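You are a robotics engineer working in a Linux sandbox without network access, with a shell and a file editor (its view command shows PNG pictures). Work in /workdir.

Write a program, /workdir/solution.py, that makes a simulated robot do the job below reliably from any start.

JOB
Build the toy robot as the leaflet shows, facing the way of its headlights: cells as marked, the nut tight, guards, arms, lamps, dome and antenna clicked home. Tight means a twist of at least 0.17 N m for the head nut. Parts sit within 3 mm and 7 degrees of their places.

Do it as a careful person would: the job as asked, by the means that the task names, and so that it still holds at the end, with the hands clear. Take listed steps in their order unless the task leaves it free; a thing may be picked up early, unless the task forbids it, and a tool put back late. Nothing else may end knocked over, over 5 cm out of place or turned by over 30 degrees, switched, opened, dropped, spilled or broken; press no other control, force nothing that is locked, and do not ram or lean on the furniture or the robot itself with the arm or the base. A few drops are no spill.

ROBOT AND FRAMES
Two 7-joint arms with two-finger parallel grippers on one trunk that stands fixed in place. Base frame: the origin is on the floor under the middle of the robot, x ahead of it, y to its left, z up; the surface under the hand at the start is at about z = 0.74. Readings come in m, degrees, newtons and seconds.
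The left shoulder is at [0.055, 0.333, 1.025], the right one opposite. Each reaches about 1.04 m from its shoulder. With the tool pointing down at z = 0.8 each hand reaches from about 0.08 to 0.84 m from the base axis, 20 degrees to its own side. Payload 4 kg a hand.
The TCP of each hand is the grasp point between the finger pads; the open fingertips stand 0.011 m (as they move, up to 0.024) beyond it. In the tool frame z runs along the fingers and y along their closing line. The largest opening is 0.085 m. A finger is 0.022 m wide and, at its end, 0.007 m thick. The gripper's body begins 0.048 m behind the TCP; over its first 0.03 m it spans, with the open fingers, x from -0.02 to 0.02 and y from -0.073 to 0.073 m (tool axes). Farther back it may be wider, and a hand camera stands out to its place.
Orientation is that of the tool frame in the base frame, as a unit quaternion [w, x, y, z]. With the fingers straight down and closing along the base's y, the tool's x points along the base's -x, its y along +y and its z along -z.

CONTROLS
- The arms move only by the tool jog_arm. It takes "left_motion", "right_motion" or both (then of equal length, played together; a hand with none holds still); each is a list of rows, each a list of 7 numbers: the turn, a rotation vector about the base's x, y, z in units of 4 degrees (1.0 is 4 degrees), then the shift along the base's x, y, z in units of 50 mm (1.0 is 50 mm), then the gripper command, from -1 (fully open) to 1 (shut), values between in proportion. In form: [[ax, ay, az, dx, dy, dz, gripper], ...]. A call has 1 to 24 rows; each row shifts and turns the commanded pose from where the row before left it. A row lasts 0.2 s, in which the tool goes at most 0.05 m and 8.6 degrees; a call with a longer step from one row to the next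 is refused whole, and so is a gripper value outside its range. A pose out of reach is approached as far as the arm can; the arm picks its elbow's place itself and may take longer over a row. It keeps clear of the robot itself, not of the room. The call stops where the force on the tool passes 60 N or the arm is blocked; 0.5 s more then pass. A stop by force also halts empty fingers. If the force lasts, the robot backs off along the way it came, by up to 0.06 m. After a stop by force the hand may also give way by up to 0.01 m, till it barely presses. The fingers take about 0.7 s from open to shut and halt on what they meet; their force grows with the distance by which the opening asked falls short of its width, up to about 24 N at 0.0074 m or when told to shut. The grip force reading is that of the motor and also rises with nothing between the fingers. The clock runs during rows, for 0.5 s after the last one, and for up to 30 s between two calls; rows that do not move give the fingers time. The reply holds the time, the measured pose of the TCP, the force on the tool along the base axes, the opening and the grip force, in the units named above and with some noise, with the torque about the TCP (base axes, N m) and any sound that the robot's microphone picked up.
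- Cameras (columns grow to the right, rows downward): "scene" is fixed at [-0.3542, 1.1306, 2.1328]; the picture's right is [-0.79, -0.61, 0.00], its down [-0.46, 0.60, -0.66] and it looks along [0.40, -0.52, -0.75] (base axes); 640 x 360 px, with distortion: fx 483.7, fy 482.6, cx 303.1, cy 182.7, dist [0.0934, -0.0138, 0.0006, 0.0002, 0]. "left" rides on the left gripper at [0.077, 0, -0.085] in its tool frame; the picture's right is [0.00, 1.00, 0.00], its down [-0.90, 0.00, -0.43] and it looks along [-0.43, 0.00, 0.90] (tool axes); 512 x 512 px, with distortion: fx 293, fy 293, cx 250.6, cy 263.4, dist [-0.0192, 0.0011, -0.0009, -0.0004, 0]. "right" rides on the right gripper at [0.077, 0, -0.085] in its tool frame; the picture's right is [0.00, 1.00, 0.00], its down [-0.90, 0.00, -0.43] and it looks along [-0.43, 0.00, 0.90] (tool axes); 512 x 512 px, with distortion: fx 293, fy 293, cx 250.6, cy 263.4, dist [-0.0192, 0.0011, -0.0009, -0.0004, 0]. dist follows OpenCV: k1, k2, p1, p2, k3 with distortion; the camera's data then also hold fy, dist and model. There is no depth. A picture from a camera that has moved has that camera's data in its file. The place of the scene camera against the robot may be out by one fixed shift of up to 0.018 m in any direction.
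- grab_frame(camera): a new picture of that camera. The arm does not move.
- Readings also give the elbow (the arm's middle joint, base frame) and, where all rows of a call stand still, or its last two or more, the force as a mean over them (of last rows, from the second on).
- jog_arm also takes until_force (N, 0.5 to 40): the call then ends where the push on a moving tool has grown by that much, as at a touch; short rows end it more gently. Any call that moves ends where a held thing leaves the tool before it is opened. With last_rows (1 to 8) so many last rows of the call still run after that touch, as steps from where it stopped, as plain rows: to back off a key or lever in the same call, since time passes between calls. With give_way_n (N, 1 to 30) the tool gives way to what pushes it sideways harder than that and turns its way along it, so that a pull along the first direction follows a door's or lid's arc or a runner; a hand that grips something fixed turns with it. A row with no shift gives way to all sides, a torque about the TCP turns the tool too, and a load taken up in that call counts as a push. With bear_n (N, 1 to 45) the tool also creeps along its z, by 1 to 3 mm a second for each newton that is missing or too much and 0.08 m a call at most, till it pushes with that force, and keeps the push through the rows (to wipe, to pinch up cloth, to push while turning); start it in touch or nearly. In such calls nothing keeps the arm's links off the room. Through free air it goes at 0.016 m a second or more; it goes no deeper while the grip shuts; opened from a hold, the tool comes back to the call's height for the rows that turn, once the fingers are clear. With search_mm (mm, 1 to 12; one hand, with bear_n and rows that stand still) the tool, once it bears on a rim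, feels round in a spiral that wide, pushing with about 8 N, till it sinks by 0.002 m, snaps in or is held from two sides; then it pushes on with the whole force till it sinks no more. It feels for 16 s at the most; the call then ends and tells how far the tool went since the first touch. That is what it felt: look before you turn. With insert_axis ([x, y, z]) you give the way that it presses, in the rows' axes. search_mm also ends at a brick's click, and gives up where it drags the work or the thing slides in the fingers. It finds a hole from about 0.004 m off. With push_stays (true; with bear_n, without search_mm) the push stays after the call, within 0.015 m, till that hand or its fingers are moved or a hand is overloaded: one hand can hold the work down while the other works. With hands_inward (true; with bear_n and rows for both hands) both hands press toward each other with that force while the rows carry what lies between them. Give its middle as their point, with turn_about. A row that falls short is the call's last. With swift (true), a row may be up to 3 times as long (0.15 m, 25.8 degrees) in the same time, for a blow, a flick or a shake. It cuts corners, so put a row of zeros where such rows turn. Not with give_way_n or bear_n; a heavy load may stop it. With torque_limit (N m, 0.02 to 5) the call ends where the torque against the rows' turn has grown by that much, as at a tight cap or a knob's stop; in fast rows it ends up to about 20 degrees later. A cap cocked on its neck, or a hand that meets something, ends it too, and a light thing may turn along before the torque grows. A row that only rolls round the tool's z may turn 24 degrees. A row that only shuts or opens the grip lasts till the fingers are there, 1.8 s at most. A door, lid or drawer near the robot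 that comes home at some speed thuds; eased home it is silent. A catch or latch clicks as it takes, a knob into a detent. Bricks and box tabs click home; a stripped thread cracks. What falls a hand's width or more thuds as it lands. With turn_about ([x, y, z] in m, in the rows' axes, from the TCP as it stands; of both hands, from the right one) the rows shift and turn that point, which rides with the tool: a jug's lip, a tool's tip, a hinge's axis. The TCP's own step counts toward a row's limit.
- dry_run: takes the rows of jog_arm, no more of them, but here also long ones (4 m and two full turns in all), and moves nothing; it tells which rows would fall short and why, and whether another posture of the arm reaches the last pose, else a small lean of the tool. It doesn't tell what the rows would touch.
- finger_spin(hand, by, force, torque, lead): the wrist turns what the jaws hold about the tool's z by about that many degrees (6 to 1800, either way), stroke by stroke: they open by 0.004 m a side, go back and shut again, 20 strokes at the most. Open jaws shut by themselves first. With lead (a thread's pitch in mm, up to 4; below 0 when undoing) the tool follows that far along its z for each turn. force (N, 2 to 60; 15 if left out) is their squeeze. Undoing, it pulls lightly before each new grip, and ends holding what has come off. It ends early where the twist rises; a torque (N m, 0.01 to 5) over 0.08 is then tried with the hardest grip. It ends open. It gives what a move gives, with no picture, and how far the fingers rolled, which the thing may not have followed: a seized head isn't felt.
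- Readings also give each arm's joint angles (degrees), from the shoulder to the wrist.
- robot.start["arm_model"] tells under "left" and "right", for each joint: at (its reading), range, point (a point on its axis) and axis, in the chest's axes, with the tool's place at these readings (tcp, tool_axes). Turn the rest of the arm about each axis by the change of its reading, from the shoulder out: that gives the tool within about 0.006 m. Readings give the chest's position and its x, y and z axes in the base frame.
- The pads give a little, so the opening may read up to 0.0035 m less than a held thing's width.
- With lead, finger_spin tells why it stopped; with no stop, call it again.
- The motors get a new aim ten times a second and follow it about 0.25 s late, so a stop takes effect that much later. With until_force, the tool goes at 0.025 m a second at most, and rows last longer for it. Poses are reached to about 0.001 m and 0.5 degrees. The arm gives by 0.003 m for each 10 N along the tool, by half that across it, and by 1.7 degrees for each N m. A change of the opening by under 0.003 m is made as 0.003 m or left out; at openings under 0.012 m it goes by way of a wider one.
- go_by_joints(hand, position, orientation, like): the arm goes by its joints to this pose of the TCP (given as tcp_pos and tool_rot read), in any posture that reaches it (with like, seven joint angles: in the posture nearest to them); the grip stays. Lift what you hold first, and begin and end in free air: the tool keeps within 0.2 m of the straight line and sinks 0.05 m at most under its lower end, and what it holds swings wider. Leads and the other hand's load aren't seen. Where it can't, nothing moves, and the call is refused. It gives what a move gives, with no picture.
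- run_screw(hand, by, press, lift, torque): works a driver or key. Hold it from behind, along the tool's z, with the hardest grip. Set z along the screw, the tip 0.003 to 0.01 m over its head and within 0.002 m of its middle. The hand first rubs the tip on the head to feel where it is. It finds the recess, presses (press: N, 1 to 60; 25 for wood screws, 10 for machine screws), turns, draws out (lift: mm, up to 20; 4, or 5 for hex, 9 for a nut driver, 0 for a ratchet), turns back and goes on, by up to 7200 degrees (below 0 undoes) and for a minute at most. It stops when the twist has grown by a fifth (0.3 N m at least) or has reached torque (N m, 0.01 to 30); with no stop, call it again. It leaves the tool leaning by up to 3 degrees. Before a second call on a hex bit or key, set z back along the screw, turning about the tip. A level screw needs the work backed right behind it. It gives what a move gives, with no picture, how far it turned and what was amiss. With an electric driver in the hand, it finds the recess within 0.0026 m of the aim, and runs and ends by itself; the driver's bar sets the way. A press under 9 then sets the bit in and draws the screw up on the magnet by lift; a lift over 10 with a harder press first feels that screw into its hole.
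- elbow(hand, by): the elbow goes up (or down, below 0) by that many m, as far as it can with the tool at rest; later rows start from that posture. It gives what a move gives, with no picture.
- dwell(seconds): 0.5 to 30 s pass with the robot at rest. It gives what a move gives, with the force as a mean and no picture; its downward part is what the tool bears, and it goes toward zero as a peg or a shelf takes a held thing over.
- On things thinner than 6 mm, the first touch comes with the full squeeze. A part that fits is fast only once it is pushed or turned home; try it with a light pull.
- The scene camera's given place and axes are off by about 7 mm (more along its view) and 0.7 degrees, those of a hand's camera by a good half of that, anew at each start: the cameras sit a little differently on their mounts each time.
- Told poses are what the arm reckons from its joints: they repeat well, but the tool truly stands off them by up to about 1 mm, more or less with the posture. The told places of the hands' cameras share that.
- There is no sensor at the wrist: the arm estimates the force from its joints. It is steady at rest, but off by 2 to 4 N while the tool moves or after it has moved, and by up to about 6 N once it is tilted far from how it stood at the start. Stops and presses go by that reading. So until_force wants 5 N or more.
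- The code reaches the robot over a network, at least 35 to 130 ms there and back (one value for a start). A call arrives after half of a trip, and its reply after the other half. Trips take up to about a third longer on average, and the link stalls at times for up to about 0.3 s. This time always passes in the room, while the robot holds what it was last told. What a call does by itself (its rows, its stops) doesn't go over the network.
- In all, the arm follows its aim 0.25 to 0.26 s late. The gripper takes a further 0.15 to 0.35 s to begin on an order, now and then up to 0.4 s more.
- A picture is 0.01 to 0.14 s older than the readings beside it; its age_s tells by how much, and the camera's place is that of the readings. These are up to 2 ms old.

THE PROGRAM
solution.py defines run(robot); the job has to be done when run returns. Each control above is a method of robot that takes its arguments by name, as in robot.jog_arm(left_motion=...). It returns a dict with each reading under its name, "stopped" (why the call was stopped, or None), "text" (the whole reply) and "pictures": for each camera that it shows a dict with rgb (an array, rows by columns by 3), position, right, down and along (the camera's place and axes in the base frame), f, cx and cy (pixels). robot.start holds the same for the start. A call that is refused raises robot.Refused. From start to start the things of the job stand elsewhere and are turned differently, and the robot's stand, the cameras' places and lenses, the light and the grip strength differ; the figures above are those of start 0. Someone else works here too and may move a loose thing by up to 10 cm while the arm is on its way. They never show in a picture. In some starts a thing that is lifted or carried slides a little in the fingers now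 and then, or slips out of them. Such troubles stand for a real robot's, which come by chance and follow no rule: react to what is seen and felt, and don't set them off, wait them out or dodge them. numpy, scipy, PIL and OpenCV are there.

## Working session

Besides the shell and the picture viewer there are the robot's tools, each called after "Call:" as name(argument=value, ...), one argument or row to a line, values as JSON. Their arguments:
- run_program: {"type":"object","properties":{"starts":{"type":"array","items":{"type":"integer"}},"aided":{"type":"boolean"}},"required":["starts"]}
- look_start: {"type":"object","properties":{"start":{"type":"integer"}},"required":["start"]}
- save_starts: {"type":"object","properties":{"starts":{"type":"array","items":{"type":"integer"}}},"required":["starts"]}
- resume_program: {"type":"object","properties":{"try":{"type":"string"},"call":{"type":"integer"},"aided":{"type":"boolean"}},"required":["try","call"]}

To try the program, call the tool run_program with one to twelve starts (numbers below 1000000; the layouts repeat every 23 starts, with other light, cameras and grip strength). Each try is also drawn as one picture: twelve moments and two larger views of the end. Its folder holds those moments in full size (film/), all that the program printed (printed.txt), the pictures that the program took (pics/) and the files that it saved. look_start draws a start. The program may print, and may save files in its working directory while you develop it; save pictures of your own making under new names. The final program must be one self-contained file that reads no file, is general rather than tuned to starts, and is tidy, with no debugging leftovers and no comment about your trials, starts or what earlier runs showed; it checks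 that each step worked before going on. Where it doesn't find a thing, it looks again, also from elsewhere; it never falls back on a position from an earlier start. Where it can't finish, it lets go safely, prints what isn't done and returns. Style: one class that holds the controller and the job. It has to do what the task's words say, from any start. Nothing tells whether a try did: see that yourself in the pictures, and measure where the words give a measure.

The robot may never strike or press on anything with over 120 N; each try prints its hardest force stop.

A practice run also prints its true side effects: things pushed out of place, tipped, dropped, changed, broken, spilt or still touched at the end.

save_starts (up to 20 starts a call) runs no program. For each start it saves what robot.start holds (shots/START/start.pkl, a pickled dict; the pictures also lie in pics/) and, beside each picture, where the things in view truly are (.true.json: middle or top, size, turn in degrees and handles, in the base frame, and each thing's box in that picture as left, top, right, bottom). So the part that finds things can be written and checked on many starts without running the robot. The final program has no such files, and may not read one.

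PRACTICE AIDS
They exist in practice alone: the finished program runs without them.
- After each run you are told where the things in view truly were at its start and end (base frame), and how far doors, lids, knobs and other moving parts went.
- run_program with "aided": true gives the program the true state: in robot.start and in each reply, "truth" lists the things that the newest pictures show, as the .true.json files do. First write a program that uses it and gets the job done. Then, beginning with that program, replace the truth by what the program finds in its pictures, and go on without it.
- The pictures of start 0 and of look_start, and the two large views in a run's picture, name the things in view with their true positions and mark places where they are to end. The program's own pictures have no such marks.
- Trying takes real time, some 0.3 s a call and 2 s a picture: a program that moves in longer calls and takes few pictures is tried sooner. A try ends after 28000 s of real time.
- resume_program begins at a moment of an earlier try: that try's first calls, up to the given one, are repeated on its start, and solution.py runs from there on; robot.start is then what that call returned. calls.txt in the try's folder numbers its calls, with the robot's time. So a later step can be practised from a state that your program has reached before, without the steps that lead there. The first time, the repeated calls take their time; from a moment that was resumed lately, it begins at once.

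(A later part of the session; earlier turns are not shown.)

```bash
cd /workdir; cat src/i_room.py
```

```text
# ---------------------------------------------------------------- room for the hand

RELIEF_STEP, RELIEF_LOW, RELIEF_SIZE = 1.5 * MM, np.array([-0.05, -0.8]), (760, 1150)
MARGINS = ((1.5, 1.2), (4.5, 1.8), (9.0, 2.5), (18.0, 6.0))
FINGER_FINES, BODY_FINES = (np.inf, 0.7, 0.2, 0.0), (np.inf, np.inf, 0.8, 0.3)


def relief_cells(points):
    cells = ((points[..., :2] - RELIEF_LOW.astype(np.float32)) / RELIEF_STEP + 0.5).astype(np.int32)
    return np.ravel_multi_index((cells[..., 0], cells[..., 1]), RELIEF_SIZE, mode="clip")


def relief(mat, bodies):
    """The height of all that stands about, once for each margin (sideways, upwards)."""
    heights = np.full(RELIEF_SIZE, TABLE_TOP, np.float32)
    pixel = lambda points: np.round((np.asarray(points)[..., :2] - RELIEF_LOW) / RELIEF_STEP).astype(np.int32)[..., ::-1].copy()
    wall = oblong(1500, 500) - (0, 500 - BENCH[0, 1] / MM)
    for corners, height in ((oblong(*MAT_HALF), MAT_TOP), (wall, 2.0)):
        cv2.fillConvexPoly(heights, pixel(moved(mat, np.c_[corners * MM, np.zeros(4)])), height)
    points = np.concatenate([moved(T, shape.cloud) for shape, T in bodies])
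    np.maximum.at(heights.reshape(-1), relief_cells(points), points[:, 2].astype(np.float32))
    disc = lambda radius: cv2.getStructuringElement(cv2.MORPH_ELLIPSE, (2 * round(radius * MM / RELIEF_STEP) + 1,) * 2)
    return [cv2.dilate(heights, disc(sideways)) + upwards * MM for sideways, upwards in MARGINS]


def hand_boxes(narrow, wide):
    """Boxes (x, y, z ranges in mm, the side of +y) that hold the fingers, and the rest, between two openings."""
    near, far, tip = narrow / MM / 2, wide / MM / 2, finger_tip(narrow) / MM
    fingers = [((-11, 11), (near, far + 6.7), (tip - 37.5, tip)), ((-9, 9), (far + 6, far + 13), (tip - 38, tip - 6))]
    body = [((-19, 19), (near, far + 18), (tip - 60, tip - 38)), ((-14, 14), (far + 18, far + 31), (-60, tip - 44)),
            ((-20, 20), (0, 40), (-98, -48)), ((-14, 14), (40, max(62, far + 31)), (-95, -57)),
            ((-37, 37), (0, 30), (-180, -95)), ((-55, -37), (0, 15), (-120, -79)), ((37, 97), (0, 15), (-115, -80)),
            ((0, 80), (0, 47), (-158, -135)), ((-44, 44), (0, 44), (-350, -180))]
    return np.array(fingers), np.array(body)


def box_points(boxes, spacings):
    """Points all over the boxes and their mirror images."""
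    points = []
    for box, spacing in zip(boxes, spacings):
        grid = np.stack(np.meshgrid(*[np.linspace(*ends, int(np.ptp(ends) / spacing) + 2) for ends in box]), -1).reshape(-1, 3)
        points.append(grid[np.any((grid[..., None] == box) & (box != 0), axis=(1, 2))])
    points = np.concatenate(points)
    return np.float32(np.r_[points, points * (1, -1, 1)] * MM)


@functools.cache
def hand_probes(narrow, wide):
    """Point sets of the hand with their fines; the first sets are few, to refuse most poses quickly."""
    fingers, body = hand_boxes(narrow, wide)
    fingers, body = box_points(fingers, (6, 8)), box_points(body, (13, 14, 14, 14, 16, 14, 14, 18, 32))
    return [(fingers[::7], FINGER_FINES[:1]), (body[::11], BODY_FINES[:2]), (fingers, FINGER_FINES), (body, BODY_FINES)]


def crowding(maps, probes, tools):
    """The fines for tool poses that come near to something; infinite where they touch it."""
    cost = np.zeros(len(tools))
    for points, fines in probes:
        alive = np.flatnonzero(np.isfinite(cost))
        for chunk in np.array_split(alive, 1 + len(alive) * len(points) // 200000):
            world = moved(np.float32(tools[chunk]), points)
            cells = relief_cells(world)
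            for heights, fine in zip(maps, fines):
                cost[chunk] += np.where(np.any(world[..., 2] < heights.take(cells), axis=1), fine, 0)
    return cost


# ---------------------------------------------------------------- ways to hold a part

def pinch(axis, width, spans, cost=0.0):
    """Pads that close along an axis on a patch, given by its ranges (mm) along the two other axes."""
    ranges = [*spans[:axis], (0, 0), *spans[axis:]]
    patch = np.stack(np.meshgrid(*[np.linspace(*ends, int(np.ptp(ends) / 2) + 1) for ends in ranges]), -1).reshape(-1, 3)
    frame = shift(patch.mean(0) * MM) @ (turn(2, 90), np.eye(4), turn(0, 90))[axis]
    return Record(frame=frame, width=width * MM, patch=moved(inverse(frame), patch * MM), cost=cost)


def rolled(grip, degrees, cost):
    """The same pinch from another side of something that is round about its x axis."""
    return Record(frame=grip.frame @ turn(0, degrees), width=grip.width, patch=grip.patch, cost=cost)


BELLOWS = pinch(1, 16.8, ((13, 52), (10.4, 10.4)))
PINCHES = {
    "guard": [pinch(1, 23, ((-26, 26), (0, 13)))],
    "cell": [pinch(2, 49.5, ((-9, 9), (-9, 9)))],
    "cover": [pinch(0, 66, ((-38, 38), (0, 21)))],
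    "waist ring": [pinch(1, 45.5, ((0, 0), (0, 18)))],
    "torso": [pinch(0, 46, ((-34, 34), (51, 68)))],
    "backpack": [pinch(1, 36, ((-6, 6), (0, 50))), pinch(0, 29, ((-14, 14), (0, 50)), 1.0)],
    "panel": [pinch(0, 4, ((-26, 26), (30, 54)))],
    "neck ring": [pinch(1, 33.4, ((0, 0), (0, 12)))],
    "head": [pinch(0, 46, ((-22, 22), (0, 38)))],
    "nut": [pinch(1, 24.3, ((0, 0), (4, 18)))],
    "arm": [BELLOWS] + [rolled(BELLOWS, a, 0.8) for a in (-90, -68, -45, -22, 22, 45, 68)],
    "claw": [pinch(1, 18, ((-9, 6), (0, 12))), pinch(1, 32, ((22, 22), (0, 12)), 1.0)],
    "antenna": [pinch(1, 13.5, ((0, 0), (12, 28)))],
    "dome": [pinch(1, 41.6, ((0, 0), (0, 21)))],
    "green lamp": [pinch(1, 14.7, ((0, 0), (0, 12)))], "red lamp": [pinch(1, 14.7, ((0, 0), (0, 12)))]}
PINCHES["backpack"][1].frame[0, 3] = 4.5 * MM


def openings(width):
    """A roomy and a tight opening of the fingers round a part."""
    return min(width + 11 * MM, 0.085), max(width + 5.5 * MM, 13 * MM)


@functools.cache
def holds(name, index):
    """Tool poses in a part's frame for one of its pinches, and their costs."""
    grip, shape = PINCHES[name][index], SHAPES[name]
    tip = finger_tip(grip.width)
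    fingers, body = hand_boxes(grip.width + 2 * MM, grip.width + 2 * MM)
    boxes = np.r_[fingers + [(-1.5, 1.5), (0, 0), (0, 1.5)], body[:7] + (-4, 4)] * MM
    cloud = shape.cloud[::1 + len(shape.cloud) // 1200]
    tools, costs = [], []
    pitches, flips = range(0, 360, 9), (0, 180)
    if KINDS[name].spins == ROUND:
        pitches, flips = ((0, 7.5), flips) if abs(grip.frame[2, 1]) > 0.5 else (pitches, (0,))
    for pitch, flip in itertools.product(pitches, flips):
        spun = turn(1, pitch) @ turn(2, flip)
        patch = moved(spun.T, grip.patch)[:, ::2]
        step = max(2 * MM, np.ptp(patch[:, 0]) / 12)
        across = step * np.arange(np.ceil((patch[:, 0].min() - 6 * MM) / step), (patch[:, 0].max() + 6 * MM) / step)
        deep = np.arange(patch[:, 1].min() + 3 * MM, min(patch[:, 1].max() + 5 * MM, patch[:, 1].min() + 45 * MM), 1.5 * MM)
        tips = np.stack(np.meshgrid(across, deep), -1).reshape(-1, 2)
        inside = np.abs(patch - tips[:, None] + (0, 18.75 * MM))
        cover = np.clip(np.min((11 * MM, 18.75 * MM) - inside, axis=2) / (3.5 * MM), 0, 1)
        size = cover.sum(1) * (2 if np.ptp(grip.patch, axis=0)[::2].min() == 0 else 0.3)
        tips, cover, size = tips[size > 3], cover[size > 3], size[size > 3]
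        centre = cover @ patch / cover.sum(1, keepdims=True)
        lever = np.linalg.norm(centre - moved(inverse(grip.frame @ spun), shape.middle)[::2], axis=1)
        cost = grip.cost + 8 / size + lever / (40 * MM) + (np.abs(centre[:, 0] - tips[:, 0]) / (9 * MM)) ** 2
        local = moved(inverse(grip.frame @ spun), cloud)
        places = np.c_[tips[:, 0], np.zeros(len(tips)), tips[:, 1] - tip]
        for box in boxes:
            points = local[(np.abs(local[:, 1]) > box[1, 0]) & (np.abs(local[:, 1]) < box[1, 1])]
            x, z = (points[:, k] - places[:, k:k + 1] for k in (0, 2))
            cost[np.any((x > box[0, 0]) & (x < box[0, 1]) & (z > box[2, 0]) & (z < box[2, 1]), axis=1)] = np.inf
        tools += [grip.frame @ spun @ shift(place) for place in places[cost < 4]]
        costs += list(cost[cost < 4])
    return np.array(tools), np.array(costs)


def alike(kind, T):
    """The poses in which a part looks as it does at T; a round one has one with a level y axis."""
    spins = kind.spins
    start = np.degrees(np.arctan2(T[2, 1], T[2, 0])) if spins == ROUND and abs(T[2, 2]) < 0.998 else 0
    return T @ turn(2, start + np.arange(spins) * 360 / spins)


def way_out(tool):
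    """The direction nearest to up in which open fingers slide off what they held."""
    along = UP - 0.15 * tool[..., :3, 2] * (np.abs(tool[..., 2:3, 1]) > 0.7)
    return unit(along - tool[..., :3, 1] * np.sum(along * tool[..., :3, 1], axis=-1, keepdims=True))


def nearest_alike(kind, T, reference):
    """Of the poses in which a part looks as it does at T, the one nearest to a reference."""
    roll, pitch = heading(inverse(T) @ reference), 360 / kind.spins
    return T @ turn(2, roll if kind.spins == ROUND else pitch * round(roll / pitch))


PARKS = {"left": pose((0.28, 0.52, 1.08), downward(150)), "right": pose((0.28, -0.34, 1.08), downward(-150))}
OTHER = {"left": "right", "right": "left"}


def clear_of(other, tools):
    """Whether the hand and its wrist keep away from the other hand."""
    points = moved(tools, [(0, 0, 0), (0.08, 0, -0.1), (0, 0, -WRIST_TO_TCP)])[..., None, :2]
    return np.linalg.norm(points - moved(other, [(0, 0, 0), (0.05, 0, 0)])[:, :2], axis=-1).min((1, 2)) > 0.15


def lean_cost(up_in_tool):
    lean = np.degrees(np.arccos(np.clip(-up_in_tool, -1, 1)))
    return np.where(lean < 93, 0.35 * np.minimum(lean / 30, (lean / 30) ** 2), np.inf)


def station_costs(maps, tools, width, opening, rise):
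    """For each hand, the cost of standing at each tool pose and of coming down to it from a height."""
    flat = tools.reshape(-1, 4, 4)
    cost = lean_cost(flat[:, 2, 2])
    alive = np.flatnonzero(np.isfinite(cost))
    cost[alive] += crowding(maps, hand_probes(width, opening), flat[alive])
    alive = np.flatnonzero(np.isfinite(cost))
    costs = np.full((len(HANDS), len(flat)), np.inf)
    for k, hand in enumerate(HANDS):
        free = alive[clear_of(PARKS[OTHER[hand]], flat[alive])]
        if len(free):
            costs[k, free] = cost[free] + reach_cost(hand, flat[free]) + reach_cost(hand, shift(rise * UP) @ flat[free])
    return costs.reshape((len(HANDS),) + tools.shape[:-2])


def best_move(kind, maps, T, goals, fines, rise, coaxial=False):
    """The cheapest way to take a part at T and leave it at one of the goals, which have fines."""
    best, starts = Record(cost=np.inf), alike(kind, T)
    for index, grip in enumerate(PINCHES[kind.name]):
        tools, costs = holds(kind.name, index)
        bound = costs + sum(lean_cost((tools[:, :3, 2] @ places[:, 2, :3].T).min(1)) for places in (starts, goals))
        if coaxial:
            bound[(tools[:, 2, 2] > -0.999) | (np.abs(tools[:, 0, 3]) > 0.1 * MM)] = np.inf
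        roomy, tight = openings(grip.width)
        for batch in np.array_split(np.argsort(bound), 1 + len(bound) * len(goals) // 1500):
            batch = batch[bound[batch] < min(best.cost - 0.25, 99)]
            put = station_costs(maps, goals @ tools[batch, None], grip.width, tight, rise) + fines - fines.min()
            batch, put = batch[np.isfinite(put).any((0, 2))], put[:, np.isfinite(put).any((0, 2))]
            get = station_costs(maps, starts @ tools[batch, None], grip.width, tight, 0.06)
            total = costs[batch] + get.min(2) + put.min(2)
            if total.min(initial=np.inf) < best.cost:
                k, g = np.unravel_index(np.argmin(total), total.shape)
                best = Record(cost=total[k, g], hand=HANDS[k], width=grip.width, hold=tools[batch[g]],
                              start=starts[np.argmin(get[k, g])], goal=np.argmin(put[k, g]))
    best.cost += fines.min()
    if np.isfinite(best.cost):
        best.goal, (roomy, tight) = goals[best.goal], openings(best.width)
        crowds = [crowding(maps, hand_probes(best.width, w), (best.start @ best.hold)[None])[0] for w in (roomy, tight)]
        best.opening = roomy if crowds[0] <= crowds[1] + 0.3 else tight
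    return best


def free_spot(maps, near):
    """A roomy place on the mat, not far from a point."""
    room = cv2.distanceTransform(np.uint8(np.abs(maps[0] - MAT_TOP) < 3 * MM), cv2.DIST_L2, 3) * RELIEF_STEP
    space = cv2.distanceTransform(np.uint8(maps[0] < MAT_TOP + 3 * MM), cv2.DIST_L2, 3) * RELIEF_STEP
    xy = RELIEF_LOW + RELIEF_STEP * np.moveaxis(np.indices(RELIEF_SIZE)[:, ::4, ::4], 0, -1)
    merit = 3 * np.minimum(room, 0.05)[::4, ::4] + np.minimum(space, 0.11)[::4, ::4] - 0.15 * np.linalg.norm(xy - near[:2], axis=-1)
    return np.r_[xy[np.unravel_index(np.argmax(merit), merit.shape)], MAT_TOP]


def standing(shape, orientation, spot):
    """A shape in the given orientation with its middle over a spot and its lowest point on it."""
    R = orientation[:3, :3]
    return pose(spot - np.r_[(R @ shape.middle)[:2], np.min(shape.corners @ R[2])], R)


def best_stopover(kind, maps, T, spot, onward):
    """The cheapest way to set a part down at a spot, upright if possible; onward prices what follows from a pose."""
    for side in SIDES[:2 if kind.spins == ROUND else 5]:
        if side is not SIDES[0] and angle(T[2, :3], side[2, :3]) < 45:
            continue
        count = 1 if kind.spins == ROUND and side is SIDES[0] else 6
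        rests = [standing(kind.shape, turn(2, yaw) @ side, spot) for yaw in np.arange(count) * 360 / count]
        prices = [onward(rest) if side is SIDES[0] else 0.0 for rest in rests]
        for tips in ([np.eye(4)], [turn(axis, a) for axis in (0, 1) for a in (-18, 18)]):
            options = [(shift(drop * UP) @ standing(kind.shape, variant @ tip, spot), price + drop / (6 * MM), rest)
                       for rest, price in zip(rests, prices) if np.isfinite(price)
                       for variant in (alike(kind, rest)[::2] if kind.spins == ROUND else [rest])
                       for tip in tips for drop in (0, 3 * MM, 7 * MM)]
            if options:
                move = best_move(kind, maps, T, *(np.array([o[k] for o in options]) for k in (0, 1)), 0.06)
                if np.isfinite(move.cost):
                    return move
    return Record(cost=np.inf)


def unobstructed(maps, points, tools):
    """Whether points that ride with the tool keep a wide margin at each of its poses, and stay over all loose parts."""
    world = moved(np.asarray(tools), points)
    return np.all(world[..., 2] > np.maximum(maps[-1].take(relief_cells(world)), MAT_TOP + 0.06) + 6 * MM, axis=1)


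def exits(maps, hand, points, tool, other):
    """Poses in the open that lie in a straight line from a tool pose, with their costs; the cheapest first."""
    directions = [UP, -tool[:3, 2]] + [slope(yaw, descent) for yaw in range(0, 360, 45) for descent in (-55, -15)]
    lengths = np.arange(21) * 0.01
    options = []
    for k, direction in enumerate(directions):
        line = np.array([shift(length * direction) @ tool for length in lengths])
        cost = np.cumsum(crowding(maps, [(points, (4, 0.4, 0.05))], line) + 0.03) + 0.2 * (k > 0)
        cost[1:] += reach_cost(hand, line[1:])
        free = np.flatnonzero(unobstructed(maps, points, line) & clear_of(other, line) & np.isfinite(cost) & (lengths >= 0.04 * (k > 0)))
        options += [(cost[i], line[i]) for i in free[:1 if k else None:5]]
    return sorted(options, key=lambda option: option[0])[:7]


def route(maps, hand, joints, start, goal, points, other):
    """Poses from start out into the open, across, and in to the goal; None if the arm can't follow any."""
    ends = itertools.product(*(exits(maps, hand, points, end, other) for end in (start, goal)))
    options = []
    for (cost_out, out), (cost_in, back) in ends:
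        middle, aside = (out[:3, 3] + back[:3, 3]) / 2, unit(np.cross(UP, back[:3, 3] - out[:3, 3]))
        home = np.array([0.36, 0.22 * SIDE[hand], 1.08]) - middle
        bows = [0 * UP, 0.5 * home, home] + [up * UP + wide * aside for up in (0.04, 0.13) for wide in (0, -0.1, 0.1, -0.2, 0.2)]
        options += [(cost_out + cost_in + 5 * np.linalg.norm(bow), out, back, bow) for bow in bows]
    best, least, posture = None, np.inf, postures(hand, goal)[0]
    for tried, (bound, out, back, bow) in enumerate(sorted(options, key=lambda option: option[0])):
        if least < bound + 0.8 + 0.05 * tried:
            break
        for rounds in (0, 1, -1):
            across = between(out, back, 0.036, rounds, bow)
            if unobstructed(maps, points[::2], across).all() and clear_of(other, np.array(across)).all():
                path = between(start, out, 0.014) + across + between(back, goal, 0.012)
                track = follow(hand, joints, path)
                pace = np.abs(np.diff(track, axis=0)).max(initial=0)
                cost = bound + strain(hand, track[min(5, len(track) - 1):]).max() + len(across) / 60 + max(pace / 12 - 1, 0)
                if cost < least and np.all(np.abs(track[-1] - posture) < 100):
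                    best, least = path, cost
                    break
    return best


def viewpoints(maps, hand, point, distance, directions):
    """Tool poses that show a point from a distance, and what they cost; best when seen along one of the directions."""
    yaws, leans = np.reshape(np.meshgrid(np.arange(0, 360, 15), (0, 12, 24, 36)), (2, -1))
    tools = turn(2, yaws) @ turn(1, 180.0 - leans)
    sights = (tools @ turn(1, 8) @ MOUNT)[:, :3, 2]
    tools[:, :3, 3] = point - distance * sights - tools[:, :3, :3] @ MOUNT[:3, 3]
    free = unobstructed(maps, hand_probes(0.085, 0.085)[-1][0], tools) & clear_of(PARKS[OTHER[hand]], tools)
    free &= unobstructed(maps, hand_probes(0.085, 0.085)[-2][0], tools)
    astray = angle(sights[:, None], np.reshape(directions, (-1, 3))).min(1)
    return tools, np.where(free, reach_cost(hand, tools) + (astray / 20) ** 2, np.inf)


# ---------------------------------------------------------------- the leaflet's steps

def step(label, name, parent, place, depth, click=None, drop=0, gate=0, tip=0):
    """A part's seat on its parent and how deep it goes in (mm); where to press for its click; how far it may
    fall into the seat; from how far aside it must come."""
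    return Record(label=label, kind=KINDS[name], parent=parent, seat=shift(np.multiply(place, MM)) @ turn(1, tip),
                  depth=depth * MM, click=click and np.multiply(click, MM), gate=gate * MM,
                  drops=np.unique(np.linspace(0, drop, 4)) * MM)


STEPS = [
    step("left guard", "guard", "base", (0, 57, 40), 8, click=(0, 0, 13)),
    step("right guard", "guard", "base", (0, -57, 40), 8, click=(0, 0, 13)),
    step("right cell", "cell", "base", (0, -23, 41), 12, drop=6, tip=90),
    step("left cell", "cell", "base", (0, 23, 41), 12, drop=6, tip=-90),
    step("cover", "cover", "base", (0, 0, 40), 178),
    step("waist ring", "waist ring", "base", (0, 0, 74), 144),
    step("torso", "torso", "base", (0, 0, 92), 126, drop=9),
    step("backpack", "backpack", "torso", (-42.5, 0, 11), 39),
    step("panel", "panel", "torso", (25.5, 0, 11), 39, drop=21),
    step("neck ring", "neck ring", "base", (0, 0, 160), 58),
    step("head", "head", "base", (0, 0, 172), 46),
    step("nut", "nut", "head", (0, 0, 38), 8),
    step("left arm", "arm", "torso", (0, 52, 44), 14, click=(0, 2, 21), gate=10),
    step("right arm", "arm", "torso", (0, -52, 44), 14, click=(0, -2, 21), gate=-10),
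    step("left claw", "claw", "left arm", (65, 0, 10), 13),
    step("right claw", "claw", "right arm", (65, 0, 10), 13),
    step("green lamp", "green lamp", "head", (0, 37, 23.5), 8.5, click=(0, 0, 19)),
    step("red lamp", "red lamp", "head", (0, -37, 23.5), 8.5, click=(0, 0, 19)),
    step("dome", "dome", "head", (0, 0, 38), 18, click=(0, 0, 34)),
    step("antenna", "antenna", "backpack", (0, 0, 38), 11, click=(0, 0, 92))]


def seats(step, parent):
    """The poses in which a part may be let go at its step, and their fines."""
    return (np.concatenate([shift(drop * UP) @ alike(step.kind, parent @ step.seat) for drop in step.drops]),
            np.repeat(step.drops, step.kind.spins) / (12 * MM))
```

```bash
cd /workdir; cat src/a_head.py src/b_kin.py
```

```text
"""Builds the toy robot of the leaflet with two arms and their hand cameras."""
import functools
import itertools
from types import SimpleNamespace as Record

import cv2
import numpy as np
from scipy import linalg, ndimage
from scipy.spatial.transform import Rotation

MM = 0.001
UP = np.array([0.0, 0.0, 1.0])
HANDS = ("left", "right")
TABLE_TOP, MAT_TOP = 0.740, 0.748


# ---------------------------------------------------------------- rigid poses (4 x 4, metres)

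def unit(v):
    v = np.asarray(v, float)
    return v / np.maximum(np.linalg.norm(v, axis=-1, keepdims=True), 1e-12)


def turn(axis, degrees):
    """Pose(s) turned about the coordinate axis 0, 1 or 2."""
    a = np.radians(degrees)
    T = np.tile(np.eye(4), np.shape(a) + (1, 1))
    i, j = (axis + 1) % 3, (axis + 2) % 3
    T[..., i, i] = T[..., j, j] = np.cos(a)
    T[..., j, i], T[..., i, j] = np.sin(a), -np.sin(a)
    return T


def shift(x, y=None, z=None):
    T = np.eye(4)
    T[:3, 3] = x if y is None else (x, y, z)
    return T


def pose(position, rotation):
    T = shift(position)
    T[:3, :3] = rotation[:3, :3]
    return T


def inverse(T):
    return np.linalg.inv(T)


def moved(T, points):
    return np.asarray(points) @ np.swapaxes(T[..., :3, :3], -1, -2) + (T[:3, 3] if T.ndim == 2 else T[:, None, :3, 3])


def twist(step):
    """The pose of a shift and a rotation vector."""
    return pose(step[:3], Rotation.from_rotvec(step[3:]).as_matrix())


def nudged(T, step):
    """T shifted, and turned about its own origin, along the world's axes."""
    return pose(T[:3, 3] + step[:3], Rotation.from_rotvec(step[3:]).as_matrix() @ T[:3, :3])


def offset(A, B):
    """The step for which nudged(B, step) is A."""
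    return np.r_[A[:3, 3] - B[:3, 3], Rotation.from_matrix(A[:3, :3] @ B[:3, :3].T).as_rotvec()]


def apart(A, B):
    """Distance and angle in degrees between two poses."""
    step = offset(A, B)
    return np.linalg.norm(step[:3]), np.degrees(np.linalg.norm(step[3:]))


def angle(a, b):
    return np.degrees(np.arccos(np.clip(np.sum(unit(a) * unit(b), axis=-1), -1, 1)))


def aligning(a, b):
    """The least turn that takes direction a to direction b."""
    return pose(np.zeros(3), Rotation.align_vectors([unit(b)], [unit(a)])[0].as_matrix())


def heading(T):
    return np.degrees(np.arctan2(T[1, 0], T[0, 0]))


def slope(yaw, descent):
    """The direction towards yaw that goes down by so many degrees."""
    return (turn(2, yaw) @ turn(1, descent))[:3, 0]


def downward(yaw, lean=0.0):
    """The tool pointing down with its camera looking towards yaw; it leans that way too."""
    return turn(2, yaw) @ turn(1, 180.0 - lean)


# ---------------------------------------------------------------- the arms' kinematics

SIDE = {"left": 1.0, "right": -1.0}
JOINT_LOW = np.array([-175.0, -126.0, -175.0, 2.0, -175.0, -117.0, -175.0])
JOINT_HIGH = np.array([175.0, 126.0, 175.0, 145.0, 175.0, 117.0, 175.0])
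UPPER_ARM, FOREARM, WRIST_TO_TCP = 0.4208, 0.3143, 0.3095
MOUNT = pose([0.0769, 0, -0.0847], Rotation.from_euler("zy", [90, -25.5], degrees=True).as_matrix())
ELBOW_OUT = {"left": 0.62, "right": 0.41}


def shoulder(hand):
    return np.array([0.06, 0.33 * SIDE[hand], 1.025])


def joint_signs(hand):
    s = SIDE[hand]
    return np.array([-s, 1, s, 1, s, 1, s])


def forward(hand, joints):
    """Tool poses, elbows and wrists for rows of joint angles."""
    s = SIDE[hand]
    a = np.atleast_2d(joints) * joint_signs(hand)
    T = shift(shoulder(hand)) @ turn(2, a[:, 0]) @ turn(1, a[:, 1]) @ shift(0, 0.0117 * s, 0) @ turn(2, a[:, 2])
    T = T @ shift(0, 0, UPPER_ARM) @ turn(1, a[:, 3])
    elbow = T[:, :3, 3]
    T = T @ shift(0, -0.0129 * s, FOREARM) @ turn(2, a[:, 4]) @ turn(1, a[:, 5])
    return T @ shift(0, 0, WRIST_TO_TCP) @ turn(2, a[:, 6] + 180), elbow, T[:, :3, 3]


def postures(hand, tools):
    """The joint angles that reach the poses with the elbow up; NaN where there are none."""
    tools = np.reshape(tools, (-1, 4, 4))
    wrist = tools[:, :3, 3] - WRIST_TO_TCP * tools[:, :3, 2]
    aim = wrist - shoulder(hand)
    for _ in range(3):
        reach = np.linalg.norm(aim, axis=1, keepdims=True)
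        along = aim / reach
        cosine = (UPPER_ARM ** 2 + reach ** 2 - FOREARM ** 2) / (2 * UPPER_ARM * reach)
        near = np.clip(cosine, -0.9999, 0.9999)
        upper = near * along + np.sqrt(1 - near ** 2) * np.cross(along, unit(np.cross(UP, along)))
        a = np.zeros((len(tools), 7))
        a[:, 0] = np.degrees(np.arctan2(along[:, 1], along[:, 0]))
        a[:, 1] = np.degrees(np.arctan2(np.sum(upper[:, :2] * unit(along[:, :2]), axis=1), upper[:, 2]))
        a[:, 3] = angle(upper, aim - UPPER_ARM * upper)
        aim = aim + wrist - forward(hand, a * joint_signs(hand))[2]
    R = np.swapaxes(turn(2, a[:, 0]) @ turn(1, a[:, 1] + a[:, 3]), 1, 2) @ tools
    a[:, 4] = np.degrees(np.arctan2(R[:, 1, 2], R[:, 0, 2]))
    a[:, 5] = np.degrees(np.arccos(np.clip(R[:, 2, 2], -1, 1)))
    a[:, 6] = np.degrees(np.arctan2(-R[:, 2, 1], R[:, 2, 0]))
    a[np.abs(cosine[:, 0]) > 0.9999] = np.nan
    return a * joint_signs(hand)


def strain(hand, joints):
    """How awkward postures are; infinite where the arm may not go."""
    joints = np.atleast_2d(joints)
    _, elbow, wrist = forward(hand, np.nan_to_num(joints))
    room = np.minimum(joints - JOINT_LOW, JOINT_HIGH - joints) - (0, 0, 0, 3, 0, 0, 0)
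    allowed = (room.min(1) > 2) & (elbow[:, 1] * SIDE[hand] < ELBOW_OUT[hand]) & (elbow[:, 2] > 1.12) & (wrist[:, 0] > 0.17)
    cramped = np.sum(np.maximum(1 - room / (30, 30, 30, 20, 30, 18, 40), 0) ** 2, axis=1)
    return np.where(allowed, cramped + 3 * np.maximum(1 - np.abs(joints[:, 5]) / 30, 0) ** 2, np.inf)


def swivel(hand, joints):
    """How far the elbow has swung from its highest place, in degrees."""
    _, elbow, wrist = forward(hand, joints)
    along, upper = unit(wrist[0] - shoulder(hand)), elbow[0] - shoulder(hand)
    across = unit(np.cross(UP, along))
    return np.degrees(np.arctan2(upper @ across, upper @ np.cross(along, across)))


def reach_cost(hand, tools):
    """The strain of reaching each pose with the elbow up."""
    return strain(hand, postures(hand, tools))


def follow(hand, joints, tools):
    """The postures of an arm that follows the poses with the least motion of its joints."""
    track, probe = [], np.r_[np.zeros((1, 7)), 0.01 * np.eye(7)]
    for goal in list(tools) + [tools[-1]]:
        T = forward(hand, joints + probe)[0]
        spin = T[1:, :3, :3] @ T[0, :3, :3].T
        slopes = np.c_[T[1:, :3, 3] - T[0, :3, 3], spin[:, 2, 1], spin[:, 0, 2], spin[:, 1, 0]].T / 0.01
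        joints = joints + slopes.T @ np.linalg.solve(slopes @ slopes.T + 1e-9 * np.eye(6), offset(goal, T[0]))
        track.append(joints)
    track = np.array(track[:-2] + track[-1:])
    track[np.linalg.norm(forward(hand, track)[0][:, :3, 3] - np.array(tools)[:, :3, 3], axis=1) > 0.02] = np.nan
    return track


def between(A, B, stride, rounds=0, bow=np.zeros(3)):
    """Poses from A to B, at most a row apart and eased at the ends; the tool rolls the given whole turns more,
    and the way bulges by the bow."""
    tip = Rotation.from_matrix(aligning(A[:3, 2], B[:3, 2])[:3, :3]).as_rotvec()
    roll = heading(inverse(A) @ twist(np.r_[0, 0, 0, -tip]) @ B) + 360 * rounds
    way = B[:3, 3] - A[:3, 3]
    length = max(np.linalg.norm(way + np.pi * bow), np.linalg.norm(way - np.pi * bow))
    count = int(np.ceil(max(length / stride, np.hypot(roll, np.degrees(np.linalg.norm(tip))) / 8, 1e-6)))
    shares = (np.arange(1, count + 1) if count < 2 else np.r_[0.35, 1:count, count - 0.35, count]) / count
    poses = A @ turn(2, roll * shares)
    poses[:, :3, :3] = Rotation.from_rotvec(np.outer(shares, tip)).as_matrix() @ poses[:, :3, :3]
    poses[:, :3, 3] += np.outer(shares, way) + np.outer(np.sin(np.pi * shares), bow)
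    return list(poses)
```

```bash
cd /workdir; cat src/c_mesh.py src/d_shapes.py
```

```text
# ---------------------------------------------------------------- shapes (drawn in mm)

MATERIALS = ("other", "mat", "wood", "blue", "navy", "red", "green", "orange", "gold", "grey",
             "black", "cream", "steel", "brass", "glass", "hand")
MATERIAL = {name: i for i, name in enumerate(MATERIALS)}


def circle(radius, count=24):
    a = np.linspace(0, 2 * np.pi, count, endpoint=False)
    return radius * (1 + 3.3 / count ** 2) * np.c_[np.cos(a), np.sin(a)]


def oblong(half_x, half_y, radius=0.0, count=5):
    """A rectangle, with rounded corners if a radius is given."""
    points = []
    for k, (sx, sy) in enumerate(((1, 1), (-1, 1), (-1, -1), (1, -1))):
        for a in np.radians(90 * k + np.linspace(0, 90, count if radius else 1)):
            points.append((sx * (half_x - radius) + radius * np.cos(a), sy * (half_y - radius) + radius * np.sin(a)))
    return np.array(points)


def resampled(outline, angles):
    """Where rays from the origin cross a convex outline."""
    side = np.roll(outline, -1, axis=0) - outline
    normal = np.c_[side[:, 1], -side[:, 0]]
    rays = np.c_[np.cos(angles), np.sin(angles)]
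    return rays / np.max(rays @ (normal / np.sum(normal * outline, axis=1, keepdims=True)).T, axis=1, keepdims=True)


def skin(loops, material, capped=True):
    """A surface over a sequence of loops with equally many points."""
    rows, count = len(loops), len(loops[0])
    points = np.concatenate(loops)
    a = np.arange((rows - 1) * count)
    b = a - a % count + (a + 1) % count
    faces = [np.c_[a, b, b + count], np.c_[a, b + count, a + count]]
    if capped:
        fan = np.arange(1, count - 1)
        faces += [np.c_[0 * fan, fan + 1, fan], np.c_[0 * fan, fan, fan + 1] + (rows - 1) * count]
    else:
        faces = [f % ((rows - 1) * count) for f in faces]
    return [(points, np.concatenate(faces), MATERIAL[material])]


def stack(material, *levels, hollow=False):
    """A solid through (outline, height) levels; a hollow one closes on its first level."""
    outlines = [o for o, _ in levels]
    if len({len(o) for o in outlines}) > 1:
        angles = np.concatenate([np.arctan2(o[:, 1], o[:, 0]) for o in outlines])
        angles = np.unique(np.round(angles % (2 * np.pi), 6))
        outlines = [resampled(o, angles) for o in outlines]
    loops = [np.c_[o, np.full(len(o), z)] for o, (_, z) in zip(outlines, levels)]
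    return skin(loops + loops[:hollow], material, capped=not hollow)


def prism(material, outline, bottom, top):
    return stack(material, (outline, bottom), (outline, top))


def block(material, xs, ys, zs):
    return prism(material, oblong(np.ptp(xs) / 2, np.ptp(ys) / 2) + (np.mean(xs), np.mean(ys)), *zs)


def turned(material, *profile, hollow=False, count=24):
    """A solid of revolution through (radius, height) points."""
    return stack(material, *[(circle(r, count), z) for r, z in profile], hollow=hollow)


def cap(radius, bottom, height, steps=5):
    """The profile of half an ellipsoid."""
    return [(radius * np.cos(a), bottom + height * np.sin(a)) for a in np.linspace(0, 1.5, steps + 1)]


def placed(T, pieces):
    return [(moved(T, points), faces, material) for points, faces, material in pieces]


def mirrored(pieces):
    """The pieces and their mirror images across the x-z plane."""
    return pieces + [(points * (1, -1, 1), faces[:, ::-1], material) for points, faces, material in pieces]


def mesh(pieces, spacing=2.5):
    """Triangles, edges and surface points of the pieces, in metres."""
    starts = np.cumsum([0] + [len(p[0]) for p in pieces])
    points = np.concatenate([p[0] for p in pieces]) * MM
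    faces = np.concatenate([p[1] + s for p, s in zip(pieces, starts)])
    materials = np.concatenate([np.full(len(p[1]), p[2]) for p in pieces])
    a, b, c = points[faces].transpose(1, 0, 2)
    normals = unit(np.cross(b - a, c - a) / MM ** 2)
    ends = np.sort(np.stack([faces, np.roll(faces, -1, axis=1)], axis=2).reshape(-1, 2), axis=1)
    order = np.lexsort(ends.T)
    edges, beside = ends[order[::2]], (order // 3).reshape(-1, 2)
    bend = angle(normals[beside[:, 0]], normals[beside[:, 1]])
    rng = np.random.default_rng(0)
    area = np.linalg.norm(np.cross(b - a, c - a), axis=1) / 2
    which = rng.choice(len(faces), int(6 * area.sum() / (spacing * MM) ** 2), p=area / area.sum())
    inner = np.einsum("nk,nkj->nj", rng.dirichlet((1, 1, 1), len(which)), points[faces[which]])
    rims = points[edges[bend > 40]]
    rims = (rims[:, :1] + np.linspace(0, 1, 24)[:, None] * (rims[:, 1:] - rims[:, :1])).reshape(-1, 3)
    cloud = np.concatenate([rims, inner])
    cloud = cloud[np.unique(np.round(cloud / (spacing * MM)), axis=0, return_index=True)[1]]
    corners = points[np.unique(faces)]
    centre = (corners.min(0) + corners.max(0)) / 2
    return Record(points=points, faces=faces, materials=materials, normals=normals, cloud=cloud,
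                  edges=edges[bend > 1], beside=beside[bend > 1], sharp=bend[bend > 1] > 33,
                  corners=corners, middle=inner.mean(0), centre=centre, radius=np.linalg.norm(corners - centre, axis=1).max())



def joined(bodies):
    """One shape made of several, each at its pose."""
    gather = lambda piece: np.concatenate([piece(k, shape, T) for k, (shape, T) in enumerate(bodies)])
    first_point, first_face = (np.cumsum([0] + [len(getattr(s, name)) for s, _ in bodies]) for name in ("points", "faces"))
    corners = gather(lambda k, s, T: moved(T, s.corners))
    centre = (corners.min(0) + corners.max(0)) / 2
    return Record(points=gather(lambda k, s, T: moved(T, s.points)), faces=gather(lambda k, s, T: s.faces + first_point[k]),
                  materials=gather(lambda k, s, T: s.materials), normals=gather(lambda k, s, T: s.normals @ T[:3, :3].T),
                  cloud=gather(lambda k, s, T: moved(T, s.cloud)), edges=gather(lambda k, s, T: s.edges + first_point[k]),
                  beside=gather(lambda k, s, T: s.beside + first_face[k]), sharp=gather(lambda k, s, T: s.sharp),
                  corners=corners, middle=moved(bodies[0][1], bodies[0][0].middle), centre=centre,
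                  radius=np.linalg.norm(corners - centre, axis=1).max())

PANEL_SLOT, ANTENNA_BLOCK, MAT_HALF = (-105, 160), (-70, -385), (140, 430)


# Each part is drawn as it sits on the finished robot: x to the front, z up, its foot at z = 0.

def base_pieces():
    deck, bay_y = 40, 23
    bay = oblong(25.75, 13.4)
    hull = oblong(55, 45, 6)
    half = np.concatenate([hull[:10], [(-55, 0), (55, 0)]]) - (0, bay_y)
    side = placed(shift(0, bay_y, 0), stack("grey", (half, 8), (half, deck), (bay, deck), (bay, 28)))
    side += block("grey", (-30, 30), (45, 68), (36, deck))
    rib = (15, 3.9)
    side += placed(shift(0, 57, 0), stack("grey", (oblong(*rib), deck), (oblong(*rib), 46.4),
                                             (oblong(rib[0] - 1, rib[1] - 1), 46.4 + 1.5)))
    track = oblong(64, 18, 17.99, 7) + (0, 18)
    side += placed(turn(0, 90), prism("black", track, -67.8, -46.4))
    for x in (-45, -15, 15, 45):
        side += placed(shift(x, 67.8, 18) @ turn(0, -90), turned("gold", (13, 0), (13, 0.4), count=16))
    side += placed(shift(55, 26, 25) @ turn(1, 90), turned("glass", *cap(8, 0, 5.8, 3), count=16))
    marks = []
    for s in (1, -1):
        bar = prism("black", oblong(1.95, 8), deck, deck + 0.1)
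        cross = prism("red", oblong(1.95, 8), deck, deck + 0.1) + prism("red", oblong(8, 1.95), deck, deck + 0.1)
        marks += placed(shift(41 * s, bay_y * s, 0), bar) + placed(shift(41 * s, -bay_y * s, 0), cross)
    square = oblong(5, 5)
    mast = stack("steel", (square, deck), (square, 206.5), (0.75 * square, 208))
    return mirrored(side) + marks + mast + turned("steel", (3, 208), (3, 218), count=12)


def guard_pieces():
    outline = np.array([(-60, 0), (60, 0), (60, 3), (25, 13), (-25, 13), (-60, 3)])
    return placed(turn(0, 90), prism("red", outline, -11.5, 11.5))


def cell_pieces():
    """The cell stands about its middle, its plus end up."""
    r = 12.8
    pieces = turned("navy", (r, -25), (r, 9.7)) + turned("cream", (r, 9.7), (r, 23))
    return pieces + turned("steel", (3.3, 23), (3.3, 25), count=12)


def cover_pieces():
    hole, wall, inside = oblong(5.4, 5.4), oblong(33, 43, 5), oblong(31, 41, 3)
    boss = circle(19.8)
    return stack("blue", (hole, 19), (inside, 19), (inside, 0), (wall, 0), (wall, 21), (boss, 21),
                 (boss, 34), (hole, 34), hollow=True)


def waist_pieces():
    r, hole = 22.75, 7.5
    return turned("black", (hole, 0), (r, 0), (r, 17.8), (hole, 17.8), hollow=True, count=32)


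def torso_pieces():
    hole, wall = oblong(5.4, 5.4), oblong(23, 39, 5.3)
    top, shelf = 68, 43.8
    side = block("blue", (-11.8, 11.8), (39, 63), (34.8, shelf))
    peg = oblong(4.5, 4.5)
    side += placed(shift(0, 52, 0), stack("grey", (peg, shelf), (peg, 56.2), (0.75 * peg, 56.2 + 2)))
    side += prism("gold", np.array([(17.8, 28), (-4.8, 28 + 7), (-4.8, 28 - 7)]), top, top + 0.1)
    front = [(26.7, 30), 23.2, (8.5, 50)]
    back = [(18.4, 22), 15, (8.5, 50)]
    for s, (wall_y, lip_y, zs) in ((1, front), (-1, back)):
        side += block("blue", (s * 23, s * 30.8), wall_y, zs)
        side += block("blue", (s * 28, s * 30.8), (lip_y, wall_y[0]), zs)
        side += block("blue", (s * 23, s * 30.8), (0, wall_y[0]), (zs[0], zs[0] + 3))
    return stack("blue", (hole, 0), (wall, 0), (wall, top), (hole, top), hollow=True) + mirrored(side)


def panel_pieces():
    face = placed(shift(2, 0, 0), block("black", (0, 0.1), (-18.5, 18.5), (32.5, 46)))
    for y, material in ((-12.8, "red"), (0, "gold"), (12.8, "green")):
        face += placed(shift(2, y, 23) @ turn(1, 90), turned(material, (4.8, 0), (4.8, 0.1), count=14))
    return block("cream", (-2, 2), (-26, 26), (0, 54.3)) + face


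def backpack_pieces():
    """The origin is under the antenna's socket; the flange is ahead."""
    top, hole = 50, circle(3.2, 12)
    wall = oblong(10, 18, 4) + (0, 0)
    pieces = stack("gold", (wall, 0), (wall, top), (hole, top), (hole, 38))
    pieces += block("gold", (0 + 10, 15), (-13.5, 13.5), (0, top))
    return pieces + block("gold", (15, 19), (-18, 18), (0, top))


def neck_pieces():
    r, hole = 16.7, 7.5
    return turned("brass", (hole, 0), (r, 0), (r, 12), (hole, 12), hollow=True, count=32)


def head_pieces():
    hole, wall = oblong(5.4, 5.4), oblong(23, 27, 5)
    top, rim, ear = 37.9, 43.8, 23.2
    pieces = stack("grey", (hole, 0), (wall, 0), (wall, top), (hole, top), hollow=True)
    pieces += turned("grey", (14.4, top), (17.3, top), (17.3, rim), (14.4, rim), hollow=True)
    side = block("grey", (-8.8, 8.8), (27, 45), (14, ear))
    side += placed(shift(0, 36.9, 0), turned("steel", (2.6, ear), (2.6, 31.2), count=12))
    side += block("gold", (23, 23 + 0.2), (4, 17.5), (19.5, 30))
    return pieces + mirrored(side) + block("black", (23, 23 + 0.1), (-22.8, 22.8), (4, 34))


def nut_pieces():
    r, hole, step = 12.3, 3.2, 3.2
    return turned("brass", (hole, 0), (8.7, 0), (8.7, step), (r, step), (r, 17.3), (hole, 17.3), hollow=True)


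def arm_pieces():
    """The origin is under the shoulder's socket."""
    hole, cube, peg = oblong(4.3, 4.3), oblong(11, 11, 2.8), oblong(3.5, 3.5)
    pieces = stack("grey", (hole, 14), (hole, 0), (cube, 0), (cube, 20.9), (0.72 * cube, 22))
    pieces += placed(shift(0, 0, 10.6) @ turn(1, 90), turned("black", (8.45, 11), (8.45, 53.6), count=16))
    pieces += block("grey", (53.6, 73.5), (-8.9, 8.9), (0.5, 10.1))
    return pieces + placed(shift(64.7, 0, 0), stack("grey", (peg, 10.1), (peg, 21.4), (0.7 * peg, 21.4 + 2)))


def claw_pieces():
    """The origin is under its square hole."""
    hole, wall, top = oblong(3.7, 3.7), oblong(9, 9) + (0, 0), 12
    section = np.array([(8.9, 0, 0), (8.9, 0, top), (16, 0, top), (16, 0, 0)])
    ring = skin([moved(shift(22.3, 0, 0) @ turn(2, a), section) for a in np.linspace(29, 360 - 29, 21)], "red")
    return stack("red", (hole, 0), (wall, 0), (wall, top), (hole, top), hollow=True) + ring


def antenna_pieces():
    pieces = turned("steel", (2.8, 1.5), (2.8, 13), count=12)
    pieces += turned("black", (6.75, 13), (6.75, 29), (2.3, 32.2), count=16)
    ball = [(5 * np.sin(a), 88 - 5 * np.cos(a)) for a in np.linspace(0.3, 3.0, 7)]
    return pieces + turned("steel", (2, 32.2), (2, 88 - 4), count=12) + turned("red", *ball, count=12)


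def dome_pieces():
    return turned("orange", (18.5, 22), (18.5, 0), (20.8, 0), *cap(20.8, 21, 13), count=32)


def lamp_pieces(colour):
    return turned(colour, (3, 9), (3, 0), (7.15, 0), *cap(7.15, 12.4, 6.9, 4), count=16)


def leaflet_pieces():
    """The card leans back from its foot, which runs along y."""
    return placed(turn(1, 25), block("cream", (0, 2), (-220, 220), (0, 300)))


def stand_pieces():
    """What is fixed on the mat: the panel's slot, the antenna's block and the cells' cradles."""
    slot = stack("wood", *[(o + PANEL_SLOT, z) for o, z in ((oblong(7.5, 32), 0), (oblong(7.5, 32), 14),
                                                             (oblong(2.7, 27), 14), (oblong(2.7, 27), 0.1))])
    cradles = [block("wood", (x - 1.5, x + 1.5), (y - 10, y + 10), (0, 4))[0] for x in (-113, -88) for y in (273, 368)]
    return slot + cradles + prism("wood", oblong(9, 9) + ANTENNA_BLOCK, 0, 11)


def finger_pieces(opening):
    """The hand in its tool frame; only the faces of the pads are drawn exactly."""
    gap, tip = opening / MM / 2 - 0.3, finger_tip(opening) / MM
    face = oblong(11, 18.75, 2.5, 3) + (0, tip - 18.75)
    pad = placed(turn(0, 90), prism("black", face, -gap - 0.2, -gap) + prism("hand", face, -gap - 6.9, -gap - 0.2))
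    back = block("hand", (-9, 9), (gap + 5, gap + 14), (tip - 40, tip - 5))
    links = skin([np.c_[oblong(21, w) + (0, y), np.full(4, z)] for w, y, z in
                  ((30, 46, -90), (18, gap + 17, tip - 48), (11, gap + 9, tip - 37))], "hand")
    return mirrored(pad + back + links) + block("hand", (-20, 20), (-40, 40), (-90, -46))


def finger_tip(opening):
    """How far the finger tips stand beyond the TCP."""
    return -0.0329 + np.sqrt(0.05715 ** 2 - (opening / 2 - 0.005) ** 2)


SHAPES = {name: mesh(pieces) for name, pieces in {
    "base": base_pieces(), "guard": guard_pieces(), "cell": cell_pieces(), "cover": cover_pieces(),
    "waist ring": waist_pieces(), "torso": torso_pieces(), "panel": panel_pieces(),
    "backpack": backpack_pieces(), "neck ring": neck_pieces(), "head": head_pieces(), "nut": nut_pieces(),
    "arm": arm_pieces(), "claw": claw_pieces(), "antenna": antenna_pieces(), "dome": dome_pieces(),
    "red lamp": lamp_pieces("red"), "green lamp": lamp_pieces("green")}.items()}
MAT = mesh(block("mat", (-140, 140), (-430, 430), (-8, 0)), 40)
LEAFLET, STANDS = mesh(leaflet_pieces(), 12), mesh(stand_pieces())
```

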